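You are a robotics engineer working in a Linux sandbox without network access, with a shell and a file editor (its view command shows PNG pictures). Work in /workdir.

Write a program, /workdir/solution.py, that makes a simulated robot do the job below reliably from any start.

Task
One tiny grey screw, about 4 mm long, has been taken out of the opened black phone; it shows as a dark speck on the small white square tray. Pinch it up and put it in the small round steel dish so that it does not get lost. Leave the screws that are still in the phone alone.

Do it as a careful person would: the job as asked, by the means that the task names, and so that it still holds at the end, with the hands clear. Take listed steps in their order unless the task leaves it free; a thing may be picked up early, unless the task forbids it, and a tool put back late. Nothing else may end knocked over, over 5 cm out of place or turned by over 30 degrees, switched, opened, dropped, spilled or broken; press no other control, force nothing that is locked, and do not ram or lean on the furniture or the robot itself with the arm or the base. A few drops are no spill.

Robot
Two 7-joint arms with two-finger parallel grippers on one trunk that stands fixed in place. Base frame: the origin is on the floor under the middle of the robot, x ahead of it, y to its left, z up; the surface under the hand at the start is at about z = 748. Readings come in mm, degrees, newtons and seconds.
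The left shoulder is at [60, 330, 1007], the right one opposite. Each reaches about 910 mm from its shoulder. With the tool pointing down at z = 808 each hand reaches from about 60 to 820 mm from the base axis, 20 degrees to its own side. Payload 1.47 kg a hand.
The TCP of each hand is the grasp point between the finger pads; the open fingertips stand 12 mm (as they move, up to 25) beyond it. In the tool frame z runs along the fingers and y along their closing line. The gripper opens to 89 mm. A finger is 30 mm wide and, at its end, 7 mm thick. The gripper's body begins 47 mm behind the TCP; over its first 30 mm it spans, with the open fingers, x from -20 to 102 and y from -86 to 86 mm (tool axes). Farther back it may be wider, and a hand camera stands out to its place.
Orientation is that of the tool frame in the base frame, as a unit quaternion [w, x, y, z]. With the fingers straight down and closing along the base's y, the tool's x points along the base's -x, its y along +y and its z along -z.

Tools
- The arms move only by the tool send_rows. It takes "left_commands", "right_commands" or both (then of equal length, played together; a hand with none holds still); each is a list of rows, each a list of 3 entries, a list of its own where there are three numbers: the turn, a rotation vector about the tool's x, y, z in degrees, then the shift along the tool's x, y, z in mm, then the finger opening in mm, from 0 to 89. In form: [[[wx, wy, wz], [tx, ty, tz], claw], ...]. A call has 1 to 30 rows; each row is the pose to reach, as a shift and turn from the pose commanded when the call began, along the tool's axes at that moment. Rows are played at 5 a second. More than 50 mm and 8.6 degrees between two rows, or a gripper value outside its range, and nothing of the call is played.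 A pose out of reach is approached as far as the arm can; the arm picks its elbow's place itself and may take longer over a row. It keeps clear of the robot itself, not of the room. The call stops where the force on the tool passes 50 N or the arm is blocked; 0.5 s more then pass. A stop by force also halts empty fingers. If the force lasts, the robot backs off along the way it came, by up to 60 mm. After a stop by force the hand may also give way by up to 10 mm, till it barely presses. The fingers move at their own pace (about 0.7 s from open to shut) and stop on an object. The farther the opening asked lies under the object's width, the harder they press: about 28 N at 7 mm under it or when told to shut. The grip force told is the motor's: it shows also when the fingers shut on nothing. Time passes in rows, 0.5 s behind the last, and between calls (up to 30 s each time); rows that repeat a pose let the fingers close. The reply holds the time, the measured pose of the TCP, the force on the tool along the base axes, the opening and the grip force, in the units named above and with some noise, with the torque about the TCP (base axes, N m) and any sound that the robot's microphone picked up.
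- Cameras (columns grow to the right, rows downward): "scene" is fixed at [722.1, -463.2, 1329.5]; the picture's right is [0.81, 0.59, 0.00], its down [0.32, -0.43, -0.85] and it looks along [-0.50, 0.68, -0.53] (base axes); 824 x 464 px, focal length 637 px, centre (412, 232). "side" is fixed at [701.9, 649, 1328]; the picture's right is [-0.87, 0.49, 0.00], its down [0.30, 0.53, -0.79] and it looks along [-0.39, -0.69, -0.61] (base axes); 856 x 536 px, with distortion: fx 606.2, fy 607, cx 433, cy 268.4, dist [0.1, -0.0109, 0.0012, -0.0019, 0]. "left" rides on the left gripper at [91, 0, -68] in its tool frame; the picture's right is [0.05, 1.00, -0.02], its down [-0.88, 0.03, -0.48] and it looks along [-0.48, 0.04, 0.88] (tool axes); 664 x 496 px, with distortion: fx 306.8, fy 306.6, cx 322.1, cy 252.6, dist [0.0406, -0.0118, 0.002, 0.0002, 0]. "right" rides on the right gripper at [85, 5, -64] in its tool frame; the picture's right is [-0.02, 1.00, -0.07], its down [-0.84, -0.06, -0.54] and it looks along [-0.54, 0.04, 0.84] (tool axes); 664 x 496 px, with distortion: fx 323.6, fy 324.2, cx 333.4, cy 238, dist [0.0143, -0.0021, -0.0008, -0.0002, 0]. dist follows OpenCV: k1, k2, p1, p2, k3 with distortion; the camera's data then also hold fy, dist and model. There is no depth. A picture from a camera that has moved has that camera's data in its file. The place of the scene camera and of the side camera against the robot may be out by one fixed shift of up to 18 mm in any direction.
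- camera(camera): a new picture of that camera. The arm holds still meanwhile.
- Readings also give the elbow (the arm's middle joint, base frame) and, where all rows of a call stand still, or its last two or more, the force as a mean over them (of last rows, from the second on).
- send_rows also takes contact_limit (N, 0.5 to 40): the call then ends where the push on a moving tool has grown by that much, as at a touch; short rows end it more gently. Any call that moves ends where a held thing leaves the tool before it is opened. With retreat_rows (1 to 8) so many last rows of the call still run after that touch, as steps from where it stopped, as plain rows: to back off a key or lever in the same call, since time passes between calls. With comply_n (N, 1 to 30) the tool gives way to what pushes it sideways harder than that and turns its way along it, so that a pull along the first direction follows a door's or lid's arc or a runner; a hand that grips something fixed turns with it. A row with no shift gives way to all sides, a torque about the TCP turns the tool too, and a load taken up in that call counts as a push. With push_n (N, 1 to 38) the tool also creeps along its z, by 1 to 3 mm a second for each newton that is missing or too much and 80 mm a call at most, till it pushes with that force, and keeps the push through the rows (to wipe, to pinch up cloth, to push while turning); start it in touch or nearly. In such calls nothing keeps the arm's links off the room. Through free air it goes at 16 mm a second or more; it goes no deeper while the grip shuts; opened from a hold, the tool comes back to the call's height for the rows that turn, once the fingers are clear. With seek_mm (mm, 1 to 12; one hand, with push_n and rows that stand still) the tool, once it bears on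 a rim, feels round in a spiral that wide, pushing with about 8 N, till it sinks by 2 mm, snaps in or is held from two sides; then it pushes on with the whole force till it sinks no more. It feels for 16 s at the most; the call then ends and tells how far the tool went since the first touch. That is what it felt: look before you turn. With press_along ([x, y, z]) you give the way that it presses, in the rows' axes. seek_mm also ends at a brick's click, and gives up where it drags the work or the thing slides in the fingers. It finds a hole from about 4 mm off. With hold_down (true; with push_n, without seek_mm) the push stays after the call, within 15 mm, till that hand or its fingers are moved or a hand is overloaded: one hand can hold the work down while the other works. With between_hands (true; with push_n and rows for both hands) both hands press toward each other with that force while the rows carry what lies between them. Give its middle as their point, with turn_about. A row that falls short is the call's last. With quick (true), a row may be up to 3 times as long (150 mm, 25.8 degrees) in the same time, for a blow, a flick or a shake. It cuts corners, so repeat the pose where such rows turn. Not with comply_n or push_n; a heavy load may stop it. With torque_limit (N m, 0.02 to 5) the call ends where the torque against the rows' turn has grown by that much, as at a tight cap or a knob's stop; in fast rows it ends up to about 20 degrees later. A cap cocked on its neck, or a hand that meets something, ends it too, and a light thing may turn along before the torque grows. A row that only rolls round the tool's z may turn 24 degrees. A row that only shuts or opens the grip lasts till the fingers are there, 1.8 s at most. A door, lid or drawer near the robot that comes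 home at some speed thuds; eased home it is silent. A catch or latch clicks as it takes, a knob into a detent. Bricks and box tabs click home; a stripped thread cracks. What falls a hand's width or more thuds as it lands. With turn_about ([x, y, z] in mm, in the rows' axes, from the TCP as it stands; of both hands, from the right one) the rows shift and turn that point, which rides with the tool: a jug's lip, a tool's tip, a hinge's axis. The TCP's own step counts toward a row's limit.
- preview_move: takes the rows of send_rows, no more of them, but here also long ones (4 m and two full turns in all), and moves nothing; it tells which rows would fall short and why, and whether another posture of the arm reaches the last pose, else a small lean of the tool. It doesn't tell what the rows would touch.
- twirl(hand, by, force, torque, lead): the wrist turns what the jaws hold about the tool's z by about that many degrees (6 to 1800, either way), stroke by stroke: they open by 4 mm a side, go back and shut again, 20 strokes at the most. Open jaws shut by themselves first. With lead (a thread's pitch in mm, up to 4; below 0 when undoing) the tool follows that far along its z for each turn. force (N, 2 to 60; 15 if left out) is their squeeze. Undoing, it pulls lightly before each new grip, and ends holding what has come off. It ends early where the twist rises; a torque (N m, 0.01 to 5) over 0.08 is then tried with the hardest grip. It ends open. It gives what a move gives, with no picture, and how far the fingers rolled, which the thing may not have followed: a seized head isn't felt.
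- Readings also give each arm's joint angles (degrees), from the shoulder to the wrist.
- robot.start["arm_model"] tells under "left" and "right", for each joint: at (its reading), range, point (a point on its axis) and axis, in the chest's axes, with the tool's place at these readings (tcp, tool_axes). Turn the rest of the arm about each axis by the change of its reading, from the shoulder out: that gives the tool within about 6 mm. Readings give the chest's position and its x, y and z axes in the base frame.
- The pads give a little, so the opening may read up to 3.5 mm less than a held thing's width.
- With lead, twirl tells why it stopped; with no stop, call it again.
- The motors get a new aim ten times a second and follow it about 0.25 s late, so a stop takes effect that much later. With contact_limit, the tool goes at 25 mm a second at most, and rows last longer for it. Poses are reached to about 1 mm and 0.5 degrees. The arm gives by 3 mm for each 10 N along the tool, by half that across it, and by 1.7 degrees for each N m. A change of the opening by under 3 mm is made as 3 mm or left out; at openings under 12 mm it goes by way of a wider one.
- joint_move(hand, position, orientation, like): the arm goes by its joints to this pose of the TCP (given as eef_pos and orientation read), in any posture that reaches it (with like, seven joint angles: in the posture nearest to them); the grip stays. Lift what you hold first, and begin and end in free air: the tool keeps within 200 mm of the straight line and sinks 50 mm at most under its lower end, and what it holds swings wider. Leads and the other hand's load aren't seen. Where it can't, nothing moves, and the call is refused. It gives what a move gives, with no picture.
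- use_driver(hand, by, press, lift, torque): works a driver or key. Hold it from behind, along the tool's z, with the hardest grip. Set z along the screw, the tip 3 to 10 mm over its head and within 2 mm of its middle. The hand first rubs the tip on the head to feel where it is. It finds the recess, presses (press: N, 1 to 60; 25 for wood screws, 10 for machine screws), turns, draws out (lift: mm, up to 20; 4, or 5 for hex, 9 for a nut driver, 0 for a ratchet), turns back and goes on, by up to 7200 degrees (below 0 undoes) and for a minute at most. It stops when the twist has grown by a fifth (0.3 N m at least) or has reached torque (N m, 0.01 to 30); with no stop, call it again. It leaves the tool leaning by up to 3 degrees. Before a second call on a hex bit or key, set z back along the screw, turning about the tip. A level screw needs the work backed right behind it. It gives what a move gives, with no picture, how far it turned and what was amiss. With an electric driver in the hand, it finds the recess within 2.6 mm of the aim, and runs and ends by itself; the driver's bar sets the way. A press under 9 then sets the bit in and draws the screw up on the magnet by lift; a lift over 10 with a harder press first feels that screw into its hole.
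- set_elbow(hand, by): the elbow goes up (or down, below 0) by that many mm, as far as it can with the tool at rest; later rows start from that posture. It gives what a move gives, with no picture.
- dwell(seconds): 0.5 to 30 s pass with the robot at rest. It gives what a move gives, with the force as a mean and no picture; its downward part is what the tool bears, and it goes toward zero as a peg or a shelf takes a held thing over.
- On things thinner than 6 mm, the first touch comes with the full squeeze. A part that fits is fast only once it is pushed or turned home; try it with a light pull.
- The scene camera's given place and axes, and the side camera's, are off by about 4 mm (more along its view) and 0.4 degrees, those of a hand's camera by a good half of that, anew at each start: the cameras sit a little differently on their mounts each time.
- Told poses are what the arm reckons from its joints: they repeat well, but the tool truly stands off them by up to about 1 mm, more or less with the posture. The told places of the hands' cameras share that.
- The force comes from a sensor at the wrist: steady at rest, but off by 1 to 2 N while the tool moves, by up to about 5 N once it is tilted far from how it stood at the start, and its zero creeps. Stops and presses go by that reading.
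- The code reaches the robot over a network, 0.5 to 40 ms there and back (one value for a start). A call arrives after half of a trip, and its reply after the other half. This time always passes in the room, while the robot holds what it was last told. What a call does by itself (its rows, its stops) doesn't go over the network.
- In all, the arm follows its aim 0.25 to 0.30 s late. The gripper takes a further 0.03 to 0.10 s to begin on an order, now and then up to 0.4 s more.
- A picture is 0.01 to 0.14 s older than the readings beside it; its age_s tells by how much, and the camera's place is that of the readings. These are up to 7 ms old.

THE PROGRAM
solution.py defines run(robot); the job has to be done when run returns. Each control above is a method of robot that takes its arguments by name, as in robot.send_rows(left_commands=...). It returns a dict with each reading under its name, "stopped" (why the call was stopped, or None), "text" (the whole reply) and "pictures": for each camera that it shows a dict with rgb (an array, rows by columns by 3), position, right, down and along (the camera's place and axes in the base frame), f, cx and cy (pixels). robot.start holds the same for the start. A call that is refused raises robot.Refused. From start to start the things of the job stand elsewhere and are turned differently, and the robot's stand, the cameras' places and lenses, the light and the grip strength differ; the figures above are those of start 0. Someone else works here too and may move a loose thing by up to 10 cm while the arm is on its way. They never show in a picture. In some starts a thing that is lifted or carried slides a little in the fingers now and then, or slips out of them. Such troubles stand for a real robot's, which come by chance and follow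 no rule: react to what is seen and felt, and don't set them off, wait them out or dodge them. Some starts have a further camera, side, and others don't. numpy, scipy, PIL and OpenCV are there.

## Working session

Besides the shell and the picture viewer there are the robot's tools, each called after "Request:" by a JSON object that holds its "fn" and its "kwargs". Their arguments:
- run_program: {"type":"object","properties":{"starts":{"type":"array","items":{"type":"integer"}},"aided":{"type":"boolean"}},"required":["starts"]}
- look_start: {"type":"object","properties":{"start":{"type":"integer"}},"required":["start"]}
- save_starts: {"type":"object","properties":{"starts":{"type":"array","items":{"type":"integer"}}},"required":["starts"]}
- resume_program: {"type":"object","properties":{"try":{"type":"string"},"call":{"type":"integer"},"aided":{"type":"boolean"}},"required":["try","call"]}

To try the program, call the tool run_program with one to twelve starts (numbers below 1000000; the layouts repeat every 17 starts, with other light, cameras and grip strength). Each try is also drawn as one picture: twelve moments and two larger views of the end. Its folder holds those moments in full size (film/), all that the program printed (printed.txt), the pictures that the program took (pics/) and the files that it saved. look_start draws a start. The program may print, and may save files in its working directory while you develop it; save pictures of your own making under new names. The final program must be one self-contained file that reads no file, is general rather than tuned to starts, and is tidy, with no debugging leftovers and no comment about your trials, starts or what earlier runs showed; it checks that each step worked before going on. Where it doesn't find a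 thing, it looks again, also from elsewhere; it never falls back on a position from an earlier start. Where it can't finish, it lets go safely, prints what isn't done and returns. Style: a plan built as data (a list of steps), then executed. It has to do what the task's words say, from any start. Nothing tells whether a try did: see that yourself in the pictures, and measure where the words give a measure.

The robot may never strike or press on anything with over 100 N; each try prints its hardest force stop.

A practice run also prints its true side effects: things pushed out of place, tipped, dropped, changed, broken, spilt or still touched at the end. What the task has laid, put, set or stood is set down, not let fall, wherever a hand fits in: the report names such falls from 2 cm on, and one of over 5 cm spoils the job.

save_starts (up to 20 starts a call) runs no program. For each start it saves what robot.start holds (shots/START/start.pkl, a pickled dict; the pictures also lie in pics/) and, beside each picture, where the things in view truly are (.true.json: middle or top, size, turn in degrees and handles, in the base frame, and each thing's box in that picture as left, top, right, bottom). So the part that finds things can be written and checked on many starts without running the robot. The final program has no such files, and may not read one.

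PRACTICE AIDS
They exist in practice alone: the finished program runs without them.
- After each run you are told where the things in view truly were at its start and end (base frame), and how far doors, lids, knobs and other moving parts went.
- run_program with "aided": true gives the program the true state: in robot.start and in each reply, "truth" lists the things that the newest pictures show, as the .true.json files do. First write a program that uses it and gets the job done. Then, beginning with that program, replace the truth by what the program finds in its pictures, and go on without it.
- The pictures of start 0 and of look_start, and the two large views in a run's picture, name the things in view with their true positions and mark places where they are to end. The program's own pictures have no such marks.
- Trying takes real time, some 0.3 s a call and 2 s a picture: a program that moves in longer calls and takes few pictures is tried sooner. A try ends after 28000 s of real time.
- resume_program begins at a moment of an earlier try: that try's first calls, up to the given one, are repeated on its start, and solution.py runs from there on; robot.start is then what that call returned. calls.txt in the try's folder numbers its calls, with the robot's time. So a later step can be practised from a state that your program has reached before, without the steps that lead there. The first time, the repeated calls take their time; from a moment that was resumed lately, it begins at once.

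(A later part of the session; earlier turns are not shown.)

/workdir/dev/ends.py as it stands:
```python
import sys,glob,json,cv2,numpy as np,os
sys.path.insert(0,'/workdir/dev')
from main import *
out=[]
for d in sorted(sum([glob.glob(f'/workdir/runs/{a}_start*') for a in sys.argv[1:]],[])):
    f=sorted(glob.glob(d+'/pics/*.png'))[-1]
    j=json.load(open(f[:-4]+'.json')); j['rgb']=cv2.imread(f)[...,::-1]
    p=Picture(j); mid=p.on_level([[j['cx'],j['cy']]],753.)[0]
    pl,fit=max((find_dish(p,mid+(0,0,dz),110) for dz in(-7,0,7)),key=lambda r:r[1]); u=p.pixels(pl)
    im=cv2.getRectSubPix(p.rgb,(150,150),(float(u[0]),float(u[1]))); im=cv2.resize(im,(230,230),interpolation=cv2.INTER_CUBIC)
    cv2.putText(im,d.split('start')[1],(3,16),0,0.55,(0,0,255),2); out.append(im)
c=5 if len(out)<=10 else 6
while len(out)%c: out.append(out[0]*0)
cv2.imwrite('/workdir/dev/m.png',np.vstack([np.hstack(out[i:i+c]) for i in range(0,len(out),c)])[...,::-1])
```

Request:
{"fn": "run_program", "kwargs": {"starts": [213,214,215,216,217,218,219,220,1020,1023,1026,1027]}}

```text
start 213: the program ran to its end; ended at 62 s after 42 calls; force stops 0; side effects: none; picture: runs/024_start213/film.png
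truly, at the start (base frame, mm): screw dish middle [670.0, 107.0, 756.0], turned 42.0 degrees; battery tray middle [343.0, -71.0, 750.0], turned 93.0 degrees; wrist strap middle [672.0, -149.0, 758.0], its own corners [[745.0, -157.0, 756.0], [744.0, -137.0, 756.0], [744.0, -137.0, 755.0], [745.0, -157.0, 755.0]], 54% lying open; wrist strap middle [682.0, -126.0, 756.0], its own corners [[746.0, -150.0, 752.0], [750.0, -129.0, 752.0], [750.0, -129.0, 750.0], [746.0, -150.0, 750.0]], 61% lying open; phone middle [609.0, -370.0, 788.0], turned -172.0 degrees; phone middle [619.0, -371.0, 789.0], turned -172.0 degrees; key tag middle [692.0, -155.0, 751.0], turned to -0.3 degrees (shut -85.0, open 85.0); phone middle [628.0, -368.0, 789.0], turned -172.0 degrees; phone middle [638.0, -369.0, 789.0], turned -172.0 degrees; bottle cap middle [593.0, 489.0, 885.0], turned 56.0 degrees; phone frame middle [648.0, -366.0, 789.0], turned -172.0 degrees; phone middle [658.0, -361.0, 785.0], turned -172.0 degrees; phone middle [666.0, -354.0, 784.0], turned -172.0 degrees; phone middle [674.0, -358.0, 790.0], turned -172.0 degrees; back cover middle [697.0, -28.0, 753.0], turned -138.0 degrees; phone screen middle [679.0, -357.0, 788.0], turned -172.0 degrees
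truly, at the end (base frame, mm): loose screw middle [668.0, 106.0, 754.0], turned 156.0 degrees; screw dish middle [670.0, 107.0, 756.0], turned 42.0 degrees; black screwdriver middle [754.0, 97.0, 757.0], turned -53.0 degrees; swivel cap middle [711.0, 155.0, 757.0], turned to 0.0 degrees (shut 0.0, open 360.0); back cover middle [697.0, -28.0, 753.0], turned -138.0 degrees; long brush middle [689.0, 234.0, 755.0], turned -1.0 degrees; tweezer leg middle [805.0, 185.0, 754.0], turned to -0.0 degrees (shut 0.0, open 4.0); wrist strap middle [682.0, -126.0, 756.0], its own corners [[746.0, -150.0, 752.0], [750.0, -129.0, 752.0], [750.0, -129.0, 750.0], [746.0, -150.0, 750.0]], 61% lying open; tweezers middle [814.0, 185.0, 750.0], turned 21.0 degrees; board cover middle [859.0, 91.0, 756.0], turned 9.0 degrees; wrist strap middle [672.0, -149.0, 758.0], its own corners [[745.0, -157.0, 756.0], [744.0, -137.0, 756.0], [744.0, -137.0, 755.0], [745.0, -157.0, 755.0]], 54% lying open; open phone middle [867.0, 44.0, 753.0], turned 9.0 degrees; phone battery middle [869.0, 32.0, 755.0], turned 9.0 degrees; key tag middle [692.0, -155.0, 751.0], turned to -0.3 degrees (shut -85.0, open 85.0); orange screwdriver middle [693.0, 286.0, 755.0], turned 178.0 degrees; key ring middle [756.0, -145.0, 751.0], turned 89.0 degrees
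truly, parts that move: key tag turns from -85 (shut) to 85 (open) degrees: -0.3 at the start, -0.3 to -0.3 on the way, -0.3 at the end; swivel cap turns from 0 (shut) to 360 (open) degrees: 0 at the start, 0 to 0 on the way, 0 at the end; tweezer leg turns from 0 (shut) to 4 (open) degrees: -0 at the start, -0 to -0 on the way, -0 at the end; swivel cap turns from 0 (shut) to 360 (open) degrees: 0 at the start, 0 to 0 on the way, 0 at the end; swivel cap turns from 0 (shut) to 360 (open) degrees: -0 at the start, -0 to -0 on the way, -0 at the end; swivel cap turns from 0 (shut) to 360 (open) degrees: 0 at the start, 0 to 0 on the way, 0 at the end
Done: the screw is in the dish.

start 214: the program ran to its end; ended at 65 s after 42 calls; force stops 0; side effects: none; picture: runs/024_start214/film.png
truly, at the start (base frame, mm): screw dish middle [578.0, 141.0, 762.0], turned 24.0 degrees; bottle cap middle [524.0, 504.0, 891.0], turned 84.0 degrees; distilled water bottle middle [524.0, 504.0, 824.0], turned 84.0 degrees; orange screwdriver middle [576.0, 281.0, 761.0], turned 179.0 degrees; start key middle [601.0, 634.0, 794.0], slid to -0.0 (shut 0.0, open 2.0); blue cross screwdriver middle [643.0, 318.0, 762.0], turned 179.0 degrees; blue star screwdriver middle [663.0, 346.0, 762.0], turned -170.0 degrees; wrist strap middle [604.0, -118.0, 762.0], its own corners [[667.0, -146.0, 758.0], [672.0, -126.0, 758.0], [672.0, -126.0, 757.0], [667.0, -146.0, 757.0]], 61% lying open; back cover middle [627.0, -21.0, 760.0], turned -142.0 degrees; wrist strap middle [593.0, -140.0, 764.0], its own corners [[666.0, -153.0, 763.0], [666.0, -133.0, 763.0], [666.0, -133.0, 761.0], [666.0, -153.0, 761.0]], 54% lying open; bath lid middle [575.0, 729.0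, 859.0], turned to -0.0 degrees (shut 0.0, open 100.0); battery tray middle [379.0, 152.0, 756.0], turned 89.0 degrees; key tag middle [613.0, -147.0, 757.0], turned to -0.3 degrees (shut -85.0, open 85.0); batteries drawer middle [378.0, 768.0, 877.0], slid to 0.0 (shut 0.0, open 90.0); swivel cap middle [704.0, 317.0, 762.0], turned to -0.0 degrees (shut 0.0, open 360.0); swivel cap middle [723.0, 357.0, 762.0], turned to 0.0 degrees (shut 0.0, open 360.0)
truly, at the end (base frame, mm): loose screw middle [573.0, 141.0, 761.0], turned 175.0 degrees; screw dish middle [578.0, 141.0, 762.0], turned 24.0 degrees; back cover middle [627.0, -21.0, 760.0], turned -142.0 degrees; black screwdriver middle [704.0, 130.0, 763.0], turned -88.0 degrees; long brush middle [657.0, 223.0, 761.0], turned 9.0 degrees; swivel cap middle [702.0, 202.0, 763.0], turned to 0.0 degrees (shut 0.0, open 360.0); orange screwdriver middle [576.0, 281.0, 761.0], turned 179.0 degrees; battery tray middle [380.0, 152.0, 756.0], turned 89.0 degrees; wrist strap middle [604.0, -118.0, 762.0], its own corners [[667.0, -146.0, 758.0], [672.0, -126.0, 758.0], [672.0, -126.0, 757.0], [667.0, -146.0, 757.0]], 61% lying open; blue cross screwdriver middle [643.0, 318.0, 762.0], turned 179.0 degrees; wrist strap middle [593.0, -140.0, 764.0], its own corners [[666.0, -153.0, 763.0], [666.0, -133.0, 763.0], [666.0, -133.0, 761.0], [666.0, -153.0, 761.0]], 54% lying open; board cover middle [813.0, 60.0, 763.0], turned -13.0 degrees; key tag middle [613.0, -147.0, 757.0], turned to -0.3 degrees (shut -85.0, open 85.0); open phone middle [802.0, 14.0, 759.0], turned -13.0 degrees; phone battery middle [799.0, 2.0, 762.0], turned -13.0 degrees; swivel cap middle [704.0, 317.0, 762.0], turned to -0.0 degrees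 (shut 0.0, open 360.0)
truly, parts that move: start key slides from 0 (shut) to 2 (open) mm: -0 at the start, -0 to -0 on the way, -0 at the end; bath lid turns from 0 (shut) to 100 (open) degrees: -0 at the start, -0 to -0 on the way, -0 at the end; key tag turns from -85 (shut) to 85 (open) degrees: -0.3 at the start, -0.3 to -0.3 on the way, -0.3 at the end; batteries drawer slides from 0 (shut) to 90 (open) mm: 0 at the start, 0 to 0 on the way, 0 at the end; swivel cap turns from 0 (shut) to 360 (open) degrees: -0 at the start, -0 to -0 on the way, -0 at the end; swivel cap turns from 0 (shut) to 360 (open) degrees: 0 at the start, 0 to 0 on the way, 0 at the end; swivel cap turns from 0 (shut) to 360 (open) degrees: -0 at the start, -0 to -0 on the way, 0 at the end; swivel cap turns from 0 (shut) to 360 (open) degrees: 0 at the start, 0 to 0 on the way, 0 at the end
Done: the screw is in the dish.

start 215: the program ran to its end; ended at 53 s after 38 calls; force stops 0; side effects: none; picture: runs/024_start215/film.png
truly, at the start (base frame, mm): screw dish middle [585.0, 14.0, 754.0], turned -133.0 degrees; bottle cap middle [568.0, 448.0, 883.0], turned 129.0 degrees; distilled water bottle middle [568.0, 448.0, 816.0], turned 129.0 degrees; battery tray middle [399.0, 18.0, 748.0], turned 88.0 degrees; blue cross screwdriver middle [670.0, 233.0, 754.0], turned -179.0 degrees; long brush middle [643.0, 136.0, 753.0], turned -22.0 degrees; blue star screwdriver middle [679.0, 197.0, 754.0], turned 178.0 degrees; orange screwdriver middle [665.0, 178.0, 753.0], turned 162.0 degrees; swivel cap middle [731.0, 234.0, 754.0], turned to -0.0 degrees (shut 0.0, open 360.0); swivel cap middle [740.0, 195.0, 754.0], turned to 0.0 degrees (shut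 0.0, open 360.0); start key middle [634.0, 528.0, 786.0], slid to -0.0 (shut 0.0, open 2.0); wrist strap middle [607.0, -245.0, 756.0], its own corners [[679.0, -260.0, 755.0], [680.0, -240.0, 755.0], [680.0, -240.0, 753.0], [679.0, -260.0, 753.0]], 54% lying open; wrist strap middle [619.0, -224.0, 754.0], its own corners [[680.0, -253.0, 750.0], [687.0, -233.0, 750.0], [687.0, -233.0, 749.0], [680.0, -254.0, 749.0]], 61% lying open; back cover middle [643.0, -127.0, 752.0], turned -143.0 degrees; bath lid middle [611.0, 624.0, 851.0], turned to -0.0 degrees (shut 0.0, open 100.0); key tag middle [626.0, -253.0, 749.0], turned to -0.3 degrees (shut -85.0, open 85.0)
truly, at the end (base frame, mm): loose screw middle [580.0, 15.0, 753.0], turned 126.0 degrees; screw dish middle [585.0, 14.0, 754.0], turned -133.0 degrees; back cover middle [643.0, -127.0, 752.0], turned -143.0 degrees; battery tray middle [399.0, 18.0, 748.0], turned 88.0 degrees; long brush middle [643.0, 136.0, 753.0], turned -22.0 degrees; black screwdriver middle [751.0, 3.0, 755.0], turned -120.0 degrees; wrist strap middle [619.0, -224.0, 754.0], its own corners [[680.0, -253.0, 750.0], [687.0, -233.0, 750.0], [687.0, -233.0, 749.0], [680.0, -254.0, 749.0]], 61% lying open; board cover middle [774.0, -74.0, 754.0], turned 61.0 degrees; wrist strap middle [607.0, -245.0, 756.0], its own corners [[679.0, -260.0, 755.0], [680.0, -240.0, 755.0], [680.0, -240.0, 753.0], [679.0, -260.0, 753.0]], 54% lying open; orange screwdriver middle [665.0, 178.0, 753.0], turned 162.0 degrees; key tag middle [626.0, -253.0, 749.0], turned to -0.3 degrees (shut -85.0, open 85.0); swivel cap middle [787.0, 65.0, 755.0], turned to 0.0 degrees (shut 0.0, open 360.0); blue star screwdriver middle [679.0, 197.0, 754.0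], turned 178.0 degrees; key ring middle [691.0, -250.0, 750.0], turned 84.0 degrees; open phone middle [815.0, -98.0, 751.0], turned 61.0 degrees; swivel cap middle [740.0, 195.0, 754.0], turned to 0.0 degrees (shut 0.0, open 360.0)
truly, parts that move: swivel cap turns from 0 (shut) to 360 (open) degrees: -0 at the start, -0 to -0 on the way, -0 at the end; swivel cap turns from 0 (shut) to 360 (open) degrees: 0 at the start, 0 to 0 on the way, 0 at the end; start key slides from 0 (shut) to 2 (open) mm: -0 at the start, -0 to -0 on the way, -0 at the end; bath lid turns from 0 (shut) to 100 (open) degrees: -0 at the start, -0 to -0 on the way, -0 at the end; key tag turns from -85 (shut) to 85 (open) degrees: -0.3 at the start, -0.3 to -0.3 on the way, -0.3 at the end; swivel cap turns from 0 (shut) to 360 (open) degrees: 0 at the start, 0 to 0 on the way, 0 at the end; swivel cap turns from 0 (shut) to 360 (open) degrees: 0 at the start, 0 to 0 on the way, 0 at the end
Done: the screw is in the dish.

start 216: the program ran to its end; ended at 55 s after 38 calls; force stops 0; side effects: none; picture: runs/024_start216/film.png
truly, at the start (base frame, mm): screw dish middle [530.0, 37.0, 750.0], turned -86.0 degrees; bottle cap middle [497.0, 571.0, 878.0], turned 100.0 degrees; phone middle [563.0, -289.0, 782.0], turned 129.0 degrees; phone middle [570.0, -296.0, 783.0], turned 129.0 degrees; phone middle [580.0, -300.0, 783.0], turned 129.0 degrees; phone middle [587.0, -307.0, 783.0], turned 129.0 degrees; wrist strap middle [620.0, -139.0, 751.0], its own corners [[693.0, -152.0, 750.0], [693.0, -132.0, 750.0], [693.0, -132.0, 749.0], [693.0, -152.0, 749.0]], 54% lying open; phone frame middle [597.0, -311.0, 784.0], turned 129.0 degrees;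 wrist strap middle [631.0, -117.0, 750.0], its own corners [[694.0, -145.0, 746.0], [699.0, -124.0, 746.0], [699.0, -125.0, 744.0], [694.0, -145.0, 744.0]], 61% lying open; phone middle [609.0, -314.0, 779.0], turned 129.0 degrees; key tag middle [640.0, -146.0, 745.0], turned to -0.3 degrees (shut -85.0, open 85.0); phone middle [620.0, -313.0, 778.0], turned 129.0 degrees; phone middle [624.0, -322.0, 784.0], turned 129.0 degrees; phone screen middle [629.0, -324.0, 782.0], turned 128.0 degrees; distilled water bottle middle [497.0, 571.0, 812.0], turned 100.0 degrees; phone middle [633.0, -330.0, 782.0], turned 129.0 degrees
truly, at the end (base frame, mm): loose screw middle [524.0, 38.0, 749.0], turned 141.0 degrees; screw dish middle [529.0, 37.0, 750.0], turned -87.0 degrees; back cover middle [654.0, -20.0, 747.0], turned -142.0 degrees; battery tray middle [407.0, 125.0, 743.0], turned 89.0 degrees; wrist strap middle [631.0, -117.0, 750.0], its own corners [[694.0, -145.0, 746.0], [699.0, -124.0, 746.0], [699.0, -125.0, 744.0], [694.0, -145.0, 744.0]], 61% lying open; wrist strap middle [620.0, -139.0, 751.0], its own corners [[693.0, -152.0, 750.0], [693.0, -132.0, 750.0], [693.0, -132.0, 749.0], [693.0, -152.0, 749.0]], 54% lying open; key tag middle [640.0, -146.0, 745.0], turned to -0.3 degrees (shut -85.0, open 85.0); key ring middle [704.0, -141.0, 745.0], turned 85.0 degrees; black screwdriver middle [748.0, 94.0, 750.0], turned -115.0 degrees; phone middle [563.0, -289.0, 782.0], turned 129.0 degrees; phone middle [570.0, -296.0, 783.0], turned 129.0 degrees; phone middle [580.0, -300.0, 783.0], turned 129.0 degrees; phone middle [587.0, -307.0, 783.0], turned 129.0 degrees; long brush middle [682.0, 243.0, 749.0], turned -6.0 degrees; phone frame middle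 [597.0, -311.0, 784.0], turned 129.0 degrees; swivel cap middle [779.0, 159.0, 750.0], turned to 0.0 degrees (shut 0.0, open 360.0)
truly, parts that move: key tag turns from -85 (shut) to 85 (open) degrees: -0.3 at the start, -0.3 to -0.3 on the way, -0.3 at the end; swivel cap turns from 0 (shut) to 360 (open) degrees: -0 at the start, -0 to -0 on the way, 0 at the end; swivel cap turns from 0 (shut) to 360 (open) degrees: -0 at the start, -0 to -0 on the way, -0 at the end; swivel cap turns from 0 (shut) to 360 (open) degrees: 0 at the start, 0 to 0 on the way, 0 at the end; swivel cap turns from 0 (shut) to 360 (open) degrees: 0 at the start, 0 to 0 on the way, 0 at the end
Done: the screw is in the dish.

start 217: the program ran to its end; ended at 69 s after 46 calls; force stops 0; side effects: none; picture: runs/024_start217/film.png
truly, at the start (base frame, mm): screw dish middle [600.0, 73.0, 751.0], turned -125.0 degrees; battery tray middle [312.0, -100.0, 745.0], turned 91.0 degrees; bottle cap middle [481.0, 510.0, 880.0], turned 95.0 degrees; blue cross screwdriver middle [631.0, 258.0, 751.0], turned -174.0 degrees; blue star screwdriver middle [622.0, 283.0, 751.0], turned -170.0 degrees; phone middle [572.0, -353.0, 784.0], turned 145.0 degrees; long brush middle [656.0, 163.0, 750.0], turned 0.0 degrees; phone middle [581.0, -359.0, 785.0], turned 145.0 degrees; wrist strap middle [631.0, -191.0, 753.0], its own corners [[704.0, -202.0, 752.0], [704.0, -182.0, 752.0], [704.0, -182.0, 750.0], [704.0, -202.0, 750.0]], 54% lying open; phone middle [591.0, -360.0, 785.0], turned 145.0 degrees; wrist strap middle [642.0, -169.0, 751.0], its own corners [[705.0, -195.0, 747.0], [710.0, -175.0, 747.0], [710.0, -175.0, 746.0], [705.0, -195.0, 746.0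]], 61% lying open; orange screwdriver middle [666.0, 214.0, 751.0], turned -168.0 degrees; phone middle [600.0, -366.0, 785.0], turned 145.0 degrees; phone frame middle [610.0, -368.0, 786.0], turned 145.0 degrees; swivel cap middle [682.0, 293.0, 751.0], turned to 0.0 degrees (shut 0.0, open 360.0); swivel cap middle [691.0, 265.0, 751.0], turned to -0.0 degrees (shut 0.0, open 360.0)
truly, at the end (base frame, mm): loose screw middle [601.0, 73.0, 750.0], turned 95.0 degrees; screw dish middle [602.0, 73.0, 751.0], turned -124.0 degrees; back cover middle [661.0, -71.0, 749.0], turned -140.0 degrees; long brush middle [656.0, 163.0, 750.0], turned 0.0 degrees; black screwdriver middle [732.0, 45.0, 752.0], turned -129.0 degrees; swivel cap middle [778.0, 101.0, 752.0], turned to -0.8 degrees (shut 0.0, open 360.0); wrist strap middle [642.0, -169.0, 751.0], its own corners [[705.0, -195.0, 747.0], [710.0, -175.0, 747.0], [710.0, -175.0, 746.0], [705.0, -195.0, 746.0]], 61% lying open; orange screwdriver middle [666.0, 214.0, 751.0], turned -168.0 degrees; tweezer leg middle [790.0, 113.0, 750.0], turned to -0.0 degrees (shut 0.0, open 4.0); tweezers middle [798.0, 109.0, 746.0], turned -8.0 degrees; wrist strap middle [631.0, -191.0, 753.0], its own corners [[704.0, -202.0, 752.0], [704.0, -182.0, 752.0], [704.0, -182.0, 750.0], [704.0, -202.0, 750.0]], 54% lying open; speaker cover middle [795.0, -64.0, 751.0], turned -43.0 degrees; blue cross screwdriver middle [631.0, 258.0, 751.0], turned -174.0 degrees; key tag middle [651.0, -198.0, 746.0], turned to -0.3 degrees (shut -85.0, open 85.0); phone battery middle [831.0, -25.0, 751.0], turned -43.0 degrees; swivel cap middle [691.0, 265.0, 751.0], turned to -0.0 degrees (shut 0.0, open 360.0)
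truly, parts that move: swivel cap turns from 0 (shut) to 360 (open) degrees: 0 at the start, 0 to 0 on the way, 0 at the end; swivel cap turns from 0 (shut) to 360 (open) degrees: -0 at the start, -0 to -0 on the way, -0 at the end; key tag turns from -85 (shut) to 85 (open) degrees: -0.3 at the start, -0.3 to -0.3 on the way, -0.3 at the end; swivel cap turns from 0 (shut) to 360 (open) degrees: -0.8 at the start, -0.8 to -0.8 on the way, -0.8 at the end; tweezer leg turns from 0 (shut) to 4 (open) degrees: -0 at the start, -0 to -0 on the way, -0 at the end; swivel cap turns from 0 (shut) to 360 (open) degrees: -0.8 at the start, -0.8 to -0.8 on the way, -0.8 at the end
Done: the screw is in the dish.

start 218: the program ran to its end; ended at 55 s after 37 calls; force stops 0; side effects: none; picture: runs/024_start218/film.png
truly, at the start (base frame, mm): screw dish middle [600.0, 82.0, 757.0], turned -129.0 degrees; bottle cap middle [540.0, 497.0, 885.0], turned 75.0 degrees; distilled water bottle middle [540.0, 497.0, 819.0], turned 75.0 degrees; blue cross screwdriver middle [677.0, 285.0, 756.0], turned -176.0 degrees; orange screwdriver middle [678.0, 218.0, 756.0], turned 168.0 degrees; swivel cap middle [738.0, 289.0, 756.0], turned to -0.0 degrees (shut 0.0, open 360.0); blue star screwdriver middle [716.0, 242.0, 756.0], turned 175.0 degrees; long brush middle [688.0, 168.0, 756.0], turned 0.0 degrees; swivel cap middle [706.0, 142.0, 757.0], turned to 0.0 degrees (shut 0.0, open 360.0); battery tray middle [425.0, 57.0, 751.0], turned 85.0 degrees; wrist strap middle [619.0, -196.0, 758.0], its own corners [[690.0, -215.0, 757.0], [692.0, -195.0, 757.0], [692.0, -195.0, 756.0], [690.0, -215.0, 756.0]], 54% lying open; wrist strap middle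 [632.0, -175.0, 757.0], its own corners [[692.0, -208.0, 753.0], [700.0, -188.0, 753.0], [699.0, -188.0, 751.0], [692.0, -208.0, 751.0]], 61% lying open; swivel cap middle [777.0, 237.0, 756.0], turned to 0.0 degrees (shut 0.0, open 360.0); key tag middle [638.0, -204.0, 752.0], turned to -0.3 degrees (shut -85.0, open 85.0); phone middle [559.0, -339.0, 789.0], turned 140.0 degrees; back cover middle [662.0, -80.0, 754.0], turned -146.0 degrees
truly, at the end (base frame, mm): loose screw middle [593.0, 81.0, 755.0], turned -35.0 degrees; screw dish middle [601.0, 82.0, 757.0], turned -130.0 degrees; black screwdriver middle [714.0, 70.0, 757.0], turned -84.0 degrees; back cover middle [662.0, -80.0, 754.0], turned -146.0 degrees; swivel cap middle [706.0, 142.0, 757.0], turned to 0.0 degrees (shut 0.0, open 360.0); battery tray middle [425.0, 57.0, 751.0], turned 85.0 degrees; long brush middle [688.0, 168.0, 756.0], turned 0.0 degrees; orange screwdriver middle [678.0, 218.0, 756.0], turned 168.0 degrees; wrist strap middle [632.0, -175.0, 757.0], its own corners [[692.0, -208.0, 753.0], [700.0, -188.0, 753.0], [699.0, -188.0, 751.0], [692.0, -208.0, 751.0]], 61% lying open; wrist strap middle [619.0, -196.0, 758.0], its own corners [[690.0, -215.0, 757.0], [692.0, -195.0, 757.0], [692.0, -195.0, 756.0], [690.0, -215.0, 756.0]], 54% lying open; blue star screwdriver middle [716.0, 242.0, 756.0], turned 175.0 degrees; key tag middle [638.0, -204.0, 752.0], turned to -0.3 degrees (shut -85.0, open 85.0); speaker cover middle [801.0, -103.0, 757.0], turned -42.0 degrees; blue cross screwdriver middle [677.0, 285.0, 756.0], turned -176.0 degrees; tweezer leg middle [847.0, 105.0, 755.0], turned to -0.0 degrees (shut 0.0, open 4.0); phone battery middle [837.0, -64.0,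 756.0], turned -42.0 degrees
truly, parts that move: swivel cap turns from 0 (shut) to 360 (open) degrees: -0 at the start, -0 to -0 on the way, -0 at the end; swivel cap turns from 0 (shut) to 360 (open) degrees: 0 at the start, 0 to 0 on the way, 0 at the end; swivel cap turns from 0 (shut) to 360 (open) degrees: 0 at the start, 0 to 0 on the way, 0 at the end; key tag turns from -85 (shut) to 85 (open) degrees: -0.3 at the start, -0.3 to -0.3 on the way, -0.3 at the end; swivel cap turns from 0 (shut) to 360 (open) degrees: 0 at the start, 0 to 0 on the way, 0 at the end; tweezer leg turns from 0 (shut) to 4 (open) degrees: -0 at the start, -0 to -0 on the way, -0 at the end
Done: the screw is in the dish.

start 219: the program ran to its end; ended at 56 s after 38 calls; force stops 0; side effects: none; picture: runs/024_start219/film.png
truly, at the start (base frame, mm): screw dish middle [711.0, 106.0, 751.0], turned -118.0 degrees; bottle cap middle [540.0, 519.0, 880.0], turned 101.0 degrees; battery tray middle [469.0, 69.0, 745.0], turned 92.0 degrees; distilled water bottle middle [540.0, 519.0, 813.0], turned 101.0 degrees; phone middle [644.0, -315.0, 784.0], turned 142.0 degrees; wrist strap middle [695.0, -167.0, 753.0], its own corners [[768.0, -176.0, 752.0], [767.0, -156.0, 752.0], [767.0, -156.0, 750.0], [768.0, -176.0, 750.0]], 54% lying open; phone middle [652.0, -322.0, 785.0], turned 142.0 degrees
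truly, at the end (base frame, mm): loose screw middle [709.0, 109.0, 750.0], turned 117.0 degrees; screw dish middle [711.0, 107.0, 751.0], turned -117.0 degrees; black screwdriver middle [793.0, 62.0, 752.0], turned -108.0 degrees; long brush middle [732.0, 171.0, 750.0], turned 10.0 degrees; back cover middle [722.0, -46.0, 749.0], turned -139.0 degrees; swivel cap middle [816.0, 131.0, 752.0], turned to 0.0 degrees (shut 0.0, open 360.0); speaker cover middle [849.0, -43.0, 751.0], turned -34.0 degrees; phone battery middle [879.0, 1.0, 751.0], turned -34.0 degrees; open phone middle [886.0, 11.0, 748.0], turned -34.0 degrees; orange screwdriver middle [715.0, 260.0, 750.0], turned -176.0 degrees; wrist strap middle [705.0, -144.0, 751.0], its own corners [[769.0, -169.0, 747.0], [773.0, -148.0, 747.0], [773.0, -148.0, 746.0], [769.0, -169.0, 746.0]], 61% lying open; tweezer leg middle [890.0, 137.0, 749.0], turned to -0.0 degrees (shut 0.0, open 4.0); tweezers middle [899.0, 135.0, 746.0], turned 7.0 degrees; board cover middle [913.0, 50.0, 752.0], turned -34.0 degrees; wrist strap middle [695.0, -167.0, 753.0], its own corners [[768.0, -176.0, 752.0], [767.0, -156.0, 752.0], [767.0, -156.0, 750.0], [768.0, -176.0, 750.0]], 54% lying open; battery tray middle [469.0, 69.0, 745.0], turned 92.0 degrees
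truly, parts that move: key tag turns from -85 (shut) to 85 (open) degrees: -0.3 at the start, -0.3 to -0.3 on the way, -0.3 at the end; swivel cap turns from 0 (shut) to 360 (open) degrees: 0 at the start, 0 to 0 on the way, 0 at the end; swivel cap turns from 0 (shut) to 360 (open) degrees: 0 at the start, 0 to 0 on the way, 0 at the end; swivel cap turns from 0 (shut) to 360 (open) degrees: -0 at the start, -0 to -0 on the way, -0 at the end; swivel cap turns from 0 (shut) to 360 (open) degrees: 0 at the start, 0 to 0 on the way, 0 at the end; tweezer leg turns from 0 (shut) to 4 (open) degrees: -0 at the start, -0 to -0 on the way, -0 at the end
Done: the screw is in the dish.

start 220: the program ran to its end; ended at 61 s after 42 calls; force stops 0; side effects: none; picture: runs/024_start220/film.png
truly, at the start (base frame, mm): screw dish middle [684.0, 33.0, 754.0], turned 106.0 degrees; battery tray middle [432.0, -170.0, 747.0], turned 89.0 degrees; bottle cap middle [548.0, 446.0, 882.0], turned 146.0 degrees; phone middle [595.0, -393.0, 786.0], turned 142.0 degrees; wrist strap middle [648.0, -234.0, 755.0], its own corners [[720.0, -248.0, 754.0], [720.0, -228.0, 754.0], [720.0, -228.0, 752.0], [720.0, -248.0, 752.0]], 54% lying open; phone middle [604.0, -400.0, 787.0], turned 142.0 degrees; wrist strap middle [659.0, -212.0, 753.0], its own corners [[721.0, -241.0, 749.0], [727.0, -220.0, 749.0], [727.0, -220.0, 748.0], [721.0, -241.0, 748.0]], 61% lying open; phone middle [613.0, -403.0, 787.0], turned 142.0 degrees; phone middle [621.0, -409.0, 787.0], turned 142.0 degrees; orange screwdriver middle [681.0, 194.0, 753.0], turned 177.0 degrees; key tag middle [667.0, -241.0, 748.0], turned to -0.3 degrees (shut -85.0, open 85.0); long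 brush middle [699.0, 144.0, 752.0], turned -2.0 degrees; distilled water bottle middle [548.0, 446.0, 816.0], turned 146.0 degrees; blue cross screwdriver middle [691.0, 239.0, 753.0], turned 177.0 degrees; phone frame middle [631.0, -413.0, 786.0], turned 142.0 degrees; blue star screwdriver middle [714.0, 210.0, 753.0], turned 179.0 degrees
truly, at the end (base frame, mm): loose screw middle [681.0, 34.0, 753.0], turned 114.0 degrees; screw dish middle [685.0, 33.0, 754.0], turned 106.0 degrees; black screwdriver middle [758.0, 1.0, 754.0], turned -95.0 degrees; back cover middle [682.0, -115.0, 751.0], turned -142.0 degrees; swivel cap middle [764.0, 73.0, 754.0], turned to 0.0 degrees (shut 0.0, open 360.0); long brush middle [699.0, 144.0, 752.0], turned -2.0 degrees; wrist strap middle [659.0, -212.0, 753.0], its own corners [[721.0, -241.0, 749.0], [727.0, -220.0, 749.0], [727.0, -220.0, 748.0], [721.0, -241.0, 748.0]], 61% lying open; orange screwdriver middle [681.0, 194.0, 753.0], turned 177.0 degrees; phone battery middle [856.0, -90.0, 753.0], turned -19.0 degrees; open phone middle [860.0, -78.0, 750.0], turned -19.0 degrees; board cover middle [875.0, -33.0, 754.0], turned -19.0 degrees; speaker cover middle [838.0, -140.0, 753.0], turned -19.0 degrees; wrist strap middle [648.0, -234.0, 755.0], its own corners [[720.0, -248.0, 754.0], [720.0, -228.0, 754.0], [720.0, -228.0, 752.0], [720.0, -248.0, 752.0]], 54% lying open; tweezer leg middle [873.0, 77.0, 752.0], turned to -0.0 degrees (shut 0.0, open 4.0); blue star screwdriver middle [714.0, 210.0, 753.0], turned 179.0 degrees; tweezers middle [879.0, 71.0, 748.0], turned -26.0 degrees
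truly, parts that move: key tag turns from -85 (shut) to 85 (open) degrees: -0.3 at the start, -0.3 to -0.3 on the way, -0.3 at the end; swivel cap turns from 0 (shut) to 360 (open) degrees: 0 at the start, 0 to 0 on the way, 0 at the end; tweezer leg turns from 0 (shut) to 4 (open) degrees: -0 at the start, -0 to -0 on the way, -0 at the end; swivel cap turns from 0 (shut) to 360 (open) degrees: 0 at the start, 0 to 0 on the way, 0 at the end; swivel cap turns from 0 (shut) to 360 (open) degrees: 0 at the start, 0 to 0 on the way, 0 at the end; swivel cap turns from 0 (shut) to 360 (open) degrees: -0 at the start, -0 to -0 on the way, -0 at the end
Done: the screw is in the dish.

start 1020: the program ran to its end; ended at 55 s after 36 calls; force stops 0; side effects: none; picture: runs/024_start1020/film.png
truly, at the start (base frame, mm): screw dish middle [573.0, 278.0, 755.0], turned 82.0 degrees; bottle cap middle [607.0, 471.0, 884.0], turned 141.0 degrees; battery tray middle [322.0, -83.0, 749.0], turned 89.0 degrees; distilled water bottle middle [607.0, 471.0, 817.0], turned 141.0 degrees; wrist strap middle [627.0, -188.0, 757.0], its own corners [[699.0, -202.0, 756.0], [700.0, -182.0, 756.0], [700.0, -182.0, 754.0], [699.0, -202.0, 754.0]], 54% lying open; wrist strap middle [638.0, -166.0, 755.0], its own corners [[700.0, -195.0, 751.0], [706.0, -174.0, 751.0], [706.0, -174.0, 750.0], [700.0, -195.0, 750.0]], 61% lying open; blue star screwdriver middle [674.0, 228.0, 755.0], turned 172.0 degrees; back cover middle [662.0, -69.0, 753.0], turned -142.0 degrees; blue cross screwdriver middle [685.0, 297.0, 755.0], turned 142.0 degrees; key tag middle [646.0, -195.0, 750.0], turned to -0.3 degrees (shut -85.0, open 85.0); orange screwdriver middle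 [683.0, 244.0, 754.0], turned 173.0 degrees; long brush middle [696.0, 175.0, 754.0], turned 8.0 degrees; swivel cap middle [733.0, 260.0, 755.0], turned to -0.0 degrees (shut 0.0, open 360.0); swivel cap middle [734.0, 221.0, 755.0], turned to 0.0 degrees (shut 0.0, open 360.0); phone middle [571.0, -369.0, 788.0], turned 141.0 degrees; key ring middle [710.0, -191.0, 751.0], turned 85.0 degrees
truly, at the end (base frame, mm): loose screw middle [569.0, 277.0, 754.0], turned 175.0 degrees; screw dish middle [573.0, 278.0, 755.0], turned 82.0 degrees; blue star screwdriver middle [674.0, 228.0, 755.0], turned 172.0 degrees; blue cross screwdriver middle [685.0, 297.0, 755.0], turned 142.0 degrees; orange screwdriver middle [683.0, 244.0, 754.0], turned 173.0 degrees; long brush middle [696.0, 175.0, 754.0], turned 8.0 degrees; swivel cap middle [733.0, 260.0, 755.0], turned to -0.0 degrees (shut 0.0, open 360.0); swivel cap middle [734.0, 221.0, 755.0], turned to 0.0 degrees (shut 0.0, open 360.0); bottle cap middle [607.0, 471.0, 884.0], turned 141.0 degrees; black screwdriver middle [721.0, 85.0, 756.0], turned -123.0 degrees; swivel cap middle [761.0, 145.0, 756.0], turned to 0.0 degrees (shut 0.0, open 360.0); distilled water bottle middle [607.0, 471.0, 817.0], turned 141.0 degrees; paint brush middle [857.0, 230.0, 755.0], turned -177.0 degrees; antistatic brush middle [880.0, 302.0, 754.0], turned 179.0 degrees; tweezer leg middle [854.0, 107.0, 753.0], turned to -0.0 degrees (shut 0.0, open 4.0); tweezers middle [860.0, 101.0, 750.0], turned -29.0 degrees
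truly, parts that move: key tag turns from -85 (shut) to 85 (open) degrees: -0.3 at the start, -0.3 to -0.3 on the way, -0.3 at the end; swivel cap turns from 0 (shut) to 360 (open) degrees: -0 at the start, -0 to -0 on the way, -0 at the end; swivel cap turns from 0 (shut) to 360 (open) degrees: 0 at the start, 0 to 0 on the way, 0 at the end; swivel cap turns from 0 (shut) to 360 (open) degrees: 0 at the start, 0 to 0 on the way, 0 at the end; tweezer leg turns from 0 (shut) to 4 (open) degrees: -0 at the start, -0 to -0 on the way, -0 at the end; start key slides from 0 (shut) to 2 (open) mm: -0 at the start, -0 to -0 on the way, -0 at the end; paper tray door turns from 0 (shut) to 88 (open) degrees: 0 at the start, 0 to 0 on the way, 0 at the end
Done: the screw is in the dish.

start 1023: the program ran to its end; ended at 58 s after 38 calls; force stops 0; side effects: none; picture: runs/024_start1023/film.png
truly, at the start (base frame, mm): screw dish middle [787.0, 92.0, 765.0], turned -55.0 degrees; battery tray middle [465.0, -121.0, 758.0], turned 97.0 degrees; phone middle [765.0, -314.0, 797.0], turned 136.0 degrees; phone middle [772.0, -322.0, 798.0], turned 136.0 degrees; phone middle [782.0, -326.0, 798.0], turned 136.0 degrees; phone middle [789.0, -333.0, 798.0], turned 136.0 degrees; phone frame middle [798.0, -338.0, 799.0], turned 136.0 degrees; phone middle [810.0, -341.0, 794.0], turned 136.0 degrees; phone middle [821.0, -342.0, 793.0], turned 136.0 degrees; phone middle [824.0, -351.0, 799.0], turned 136.0 degrees; wrist strap middle [791.0, -181.0, 766.0], its own corners [[865.0, -185.0, 765.0], [863.0, -165.0, 765.0], [863.0, -165.0, 763.0], [865.0, -185.0, 763.0]], 54% lying open; phone screen middle [829.0, -353.0, 796.0], turned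 135.0 degrees; phone middle [833.0, -360.0, 797.0], turned 136.0 degrees; bottle cap middle [568.0, 477.0, 893.0], turned 64.0 degrees; wrist strap middle [800.0, -158.0, 764.0], its own corners [[865.0, -178.0, 760.0], [868.0, -156.0, 760.0], [868.0, -157.0, 759.0], [865.0, -178.0, 759.0]], 61% lying open; key tag middle [812.0, -185.0, 759.0], turned to -0.3 degrees (shut -85.0, open 85.0)
truly, at the end (base frame, mm): loose screw middle [778.0, 94.0, 763.0], turned -43.0 degrees; screw dish middle [786.0, 93.0, 765.0], turned -57.0 degrees; back cover middle [809.0, -59.0, 762.0], turned -134.0 degrees; black screwdriver middle [883.0, 102.0, 765.0], turned -72.0 degrees; swivel cap middle [861.0, 171.0, 765.0], turned to 0.0 degrees (shut 0.0, open 360.0); long brush middle [834.0, 196.0, 763.0], turned 4.0 degrees; speaker cover middle [940.0, -35.0, 764.0], turned -40.0 degrees; orange screwdriver middle [769.0, 235.0, 764.0], turned -165.0 degrees; wrist strap middle [800.0, -158.0, 764.0], its own corners [[865.0, -178.0, 760.0], [868.0, -156.0, 760.0], [868.0, -157.0, 759.0], [865.0, -178.0, 759.0]], 61% lying open; phone battery middle [974.0, 6.0, 764.0], turned -40.0 degrees; tweezer leg middle [952.0, 150.0, 763.0], turned to -0.0 degrees (shut 0.0, open 4.0); tweezers middle [960.0, 148.0, 759.0], turned 4.0 degrees; open phone middle [982.0, 15.0, 761.0], turned -40.0 degrees; wrist strap middle [791.0, -181.0, 766.0], its own corners [[865.0, -185.0, 765.0], [863.0, -165.0, 765.0], [863.0, -165.0, 763.0], [865.0, -185.0, 763.0]], 54% lying open; blue star screwdriver middle [787.0, 276.0, 764.0], turned -160.0 degrees; key tag middle [812.0, -185.0, 759.0], turned to -0.3 degrees (shut -85.0, open 85.0)
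truly, parts that move: key tag turns from -85 (shut) to 85 (open) degrees: -0.3 at the start, -0.3 to -0.3 on the way, -0.3 at the end; swivel cap turns from 0 (shut) to 360 (open) degrees: 0 at the start, 0 to 0 on the way, 0 at the end; tweezer leg turns from 0 (shut) to 4 (open) degrees: -0 at the start, -0 to -0 on the way, -0 at the end; swivel cap turns from 0 (shut) to 360 (open) degrees: 0 at the start, 0 to 0 on the way, 0 at the end; swivel cap turns from 0 (shut) to 360 (open) degrees: 0 at the start, 0 to 0 on the way, 0 at the end
Done: the screw is in the dish.

start 1026: the program ran to its end; ended at 56 s after 38 calls; force stops 0; side effects: none; picture: runs/024_start1026/film.png
truly, at the start (base frame, mm): screw dish middle [653.0, 105.0, 760.0], turned 83.0 degrees; battery tray middle [458.0, -254.0, 754.0], turned 92.0 degrees; long brush middle [716.0, 210.0, 759.0], turned 12.0 degrees; back cover middle [698.0, -36.0, 758.0], turned -139.0 degrees; black screwdriver middle [754.0, 112.0, 761.0], turned -102.0 degrees; orange screwdriver middle [700.0, 260.0, 760.0], turned -178.0 degrees; blue star screwdriver middle [708.0, 291.0, 760.0], turned -177.0 degrees; swivel cap middle [769.0, 182.0, 761.0], turned to 0.0 degrees (shut 0.0, open 360.0); wrist strap middle [681.0, -134.0, 760.0], its own corners [[745.0, -159.0, 756.0], [749.0, -138.0, 756.0], [749.0, -138.0, 755.0], [745.0, -159.0, 755.0]], 61% lying open; blue cross screwdriver middle [709.0, 323.0, 760.0], turned -156.0 degrees; phone middle [693.0, -262.0, 793.0], turned 97.0 degrees; phone middle [696.0, -272.0, 794.0], turned 97.0 degrees; wrist strap middle [671.0, -156.0, 762.0], its own corners [[744.0, -166.0, 761.0], [743.0, -146.0, 761.0], [743.0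, -146.0, 759.0], [744.0, -166.0, 759.0]], 54% lying open; phone middle [702.0, -280.0, 794.0], turned 97.0 degrees; phone middle [705.0, -289.0, 794.0], turned 97.0 degrees; swivel cap middle [769.0, 293.0, 760.0], turned to 0.0 degrees (shut 0.0, open 360.0)
truly, at the end (base frame, mm): screw dish middle [653.0, 105.0, 760.0], turned 83.0 degrees; long brush middle [716.0, 210.0, 759.0], turned 12.0 degrees; black screwdriver middle [754.0, 112.0, 761.0], turned -102.0 degrees; swivel cap middle [769.0, 182.0, 761.0], turned to 0.0 degrees (shut 0.0, open 360.0); orange screwdriver middle [700.0, 260.0, 760.0], turned -178.0 degrees; blue star screwdriver middle [708.0, 291.0, 760.0], turned -177.0 degrees; back cover middle [698.0, -36.0, 758.0], turned -139.0 degrees; swivel cap middle [769.0, 293.0, 760.0], turned to 0.0 degrees (shut 0.0, open 360.0); blue cross screwdriver middle [709.0, 323.0, 760.0], turned -156.0 degrees; bottle cap middle [554.0, 532.0, 889.0], turned 92.0 degrees; board cover middle [832.0, 45.0, 761.0], turned 40.0 degrees; swivel cap middle [765.0, 348.0, 760.0], turned to -0.0 degrees (shut 0.0, open 360.0); tweezer leg middle [880.0, 143.0, 759.0], turned to -0.0 degrees (shut 0.0, open 4.0); tweezers middle [889.0, 142.0, 755.0], turned 14.0 degrees; paint brush middle [873.0, 276.0, 760.0], turned -173.0 degrees; open phone middle [863.0, 9.0, 757.0], turned 40.0 degrees
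truly, parts that move: swivel cap turns from 0 (shut) to 360 (open) degrees: 0 at the start, 0 to 0 on the way, 0 at the end; swivel cap turns from 0 (shut) to 360 (open) degrees: 0 at the start, 0 to 0 on the way, 0 at the end; swabs drawer slides from 0 (shut) to 90 (open) mm: -0 at the start, -0 to -0 on the way, -0 at the end; batteries drawer slides from 0 (shut) to 90 (open) mm: 0 at the start, 0 to 0 on the way, 0 at the end; cameras drawer slides from 0 (shut) to 90 (open) mm: 0 at the start, 0 to 0 on the way, 0 at the end; boards drawer slides from 0 (shut) to 90 (open) mm: 0 at the start, 0 to 0 on the way, 0 at the end; keys drawer slides from 0 (shut) to 90 (open) mm: 0 at the start, 0 to 0 on the way, 0 at the end; speakers drawer slides from 0 (shut) to 90 (open) mm: -0 at the start, -0 to -0 on the way, -0 at the end
Done: the screw is in the dish.

start 1027: the program ran to its end; ended at 56 s after 38 calls; force stops 0; side effects: none; picture: runs/024_start1027/film.png
truly, at the start (base frame, mm): screw dish middle [751.0, -18.0, 758.0], turned 142.0 degrees; battery tray middle [587.0, -14.0, 752.0], turned 93.0 degrees; bottle cap middle [725.0, 370.0, 886.0], turned 70.0 degrees; distilled water bottle middle [725.0, 370.0, 820.0], turned 70.0 degrees; blue cross screwdriver middle [795.0, 183.0, 757.0], turned -175.0 degrees
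truly, at the end (base frame, mm): screw dish middle [750.0, -18.0, 758.0], turned 142.0 degrees; swivel cap middle [845.0, 41.0, 758.0], turned to 0.0 degrees (shut 0.0, open 360.0); battery tray middle [587.0, -14.0, 752.0], turned 93.0 degrees; long brush middle [859.0, 80.0, 757.0], turned 13.0 degrees; black screwdriver middle [891.0, -15.0, 758.0], turned -51.0 degrees; swabs drawer middle [427.0, 598.0, 873.0], slid to -0.0 (shut 0.0, open 90.0); blue cross screwdriver middle [795.0, 183.0, 757.0], turned -175.0 degrees; orange screwdriver middle [841.0, 148.0, 757.0], turned 178.0 degrees; blue star screwdriver middle [850.0, 161.0, 757.0], turned -176.0 degrees; swivel cap middle [856.0, 188.0, 757.0], turned to -0.0 degrees (shut 0.0, open 360.0); cameras drawer middle [427.0, 598.0, 821.0], slid to 0.0 (shut 0.0, open 90.0); back cover middle [845.0, -165.0, 755.0], turned -138.0 degrees; swivel cap middle [911.0, 165.0, 757.0], turned to 0.0 degrees (shut 0.0, open 360.0); batteries drawer middle [543.0, 605.0, 873.0], slid to 0.0 (shut 0.0, open 90.0); tweezer leg middle [999.0, 37.0, 756.0], turned to -0.0 degrees (shut 0.0, open 4.0); keys drawer middle [427.0, 598.0, 769.0], slid to 0.0 (shut 0.0, open 90.0)
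truly, parts that move: swabs drawer slides from 0 (shut) to 90 (open) mm: -0 at the start, -0 to -0 on the way, -0 at the end; cameras drawer slides from 0 (shut) to 90 (open) mm: 0 at the start, 0 to 0 on the way, 0 at the end; batteries drawer slides from 0 (shut) to 90 (open) mm: 0 at the start, 0 to 0 on the way, 0 at the end; keys drawer slides from 0 (shut) to 90 (open) mm: 0 at the start, 0 to 0 on the way, 0 at the end; boards drawer slides from 0 (shut) to 90 (open) mm: 0 at the start, 0 to 0 on the way, 0 at the end; speakers drawer slides from 0 (shut) to 90 (open) mm: 0 at the start, 0 to 0 on the way, 0 at the end; swivel cap turns from 0 (shut) to 360 (open) degrees: 0 at the start, 0 to 0 on the way, 0 at the end; swivel cap turns from 0 (shut) to 360 (open) degrees: 0 at the start, 0 to 0 on the way, 0 at the end
Done: the screw is in the dish.
```

```bash
cd /workdir && python dev/ends.py 024
```

```text
(no output)
```

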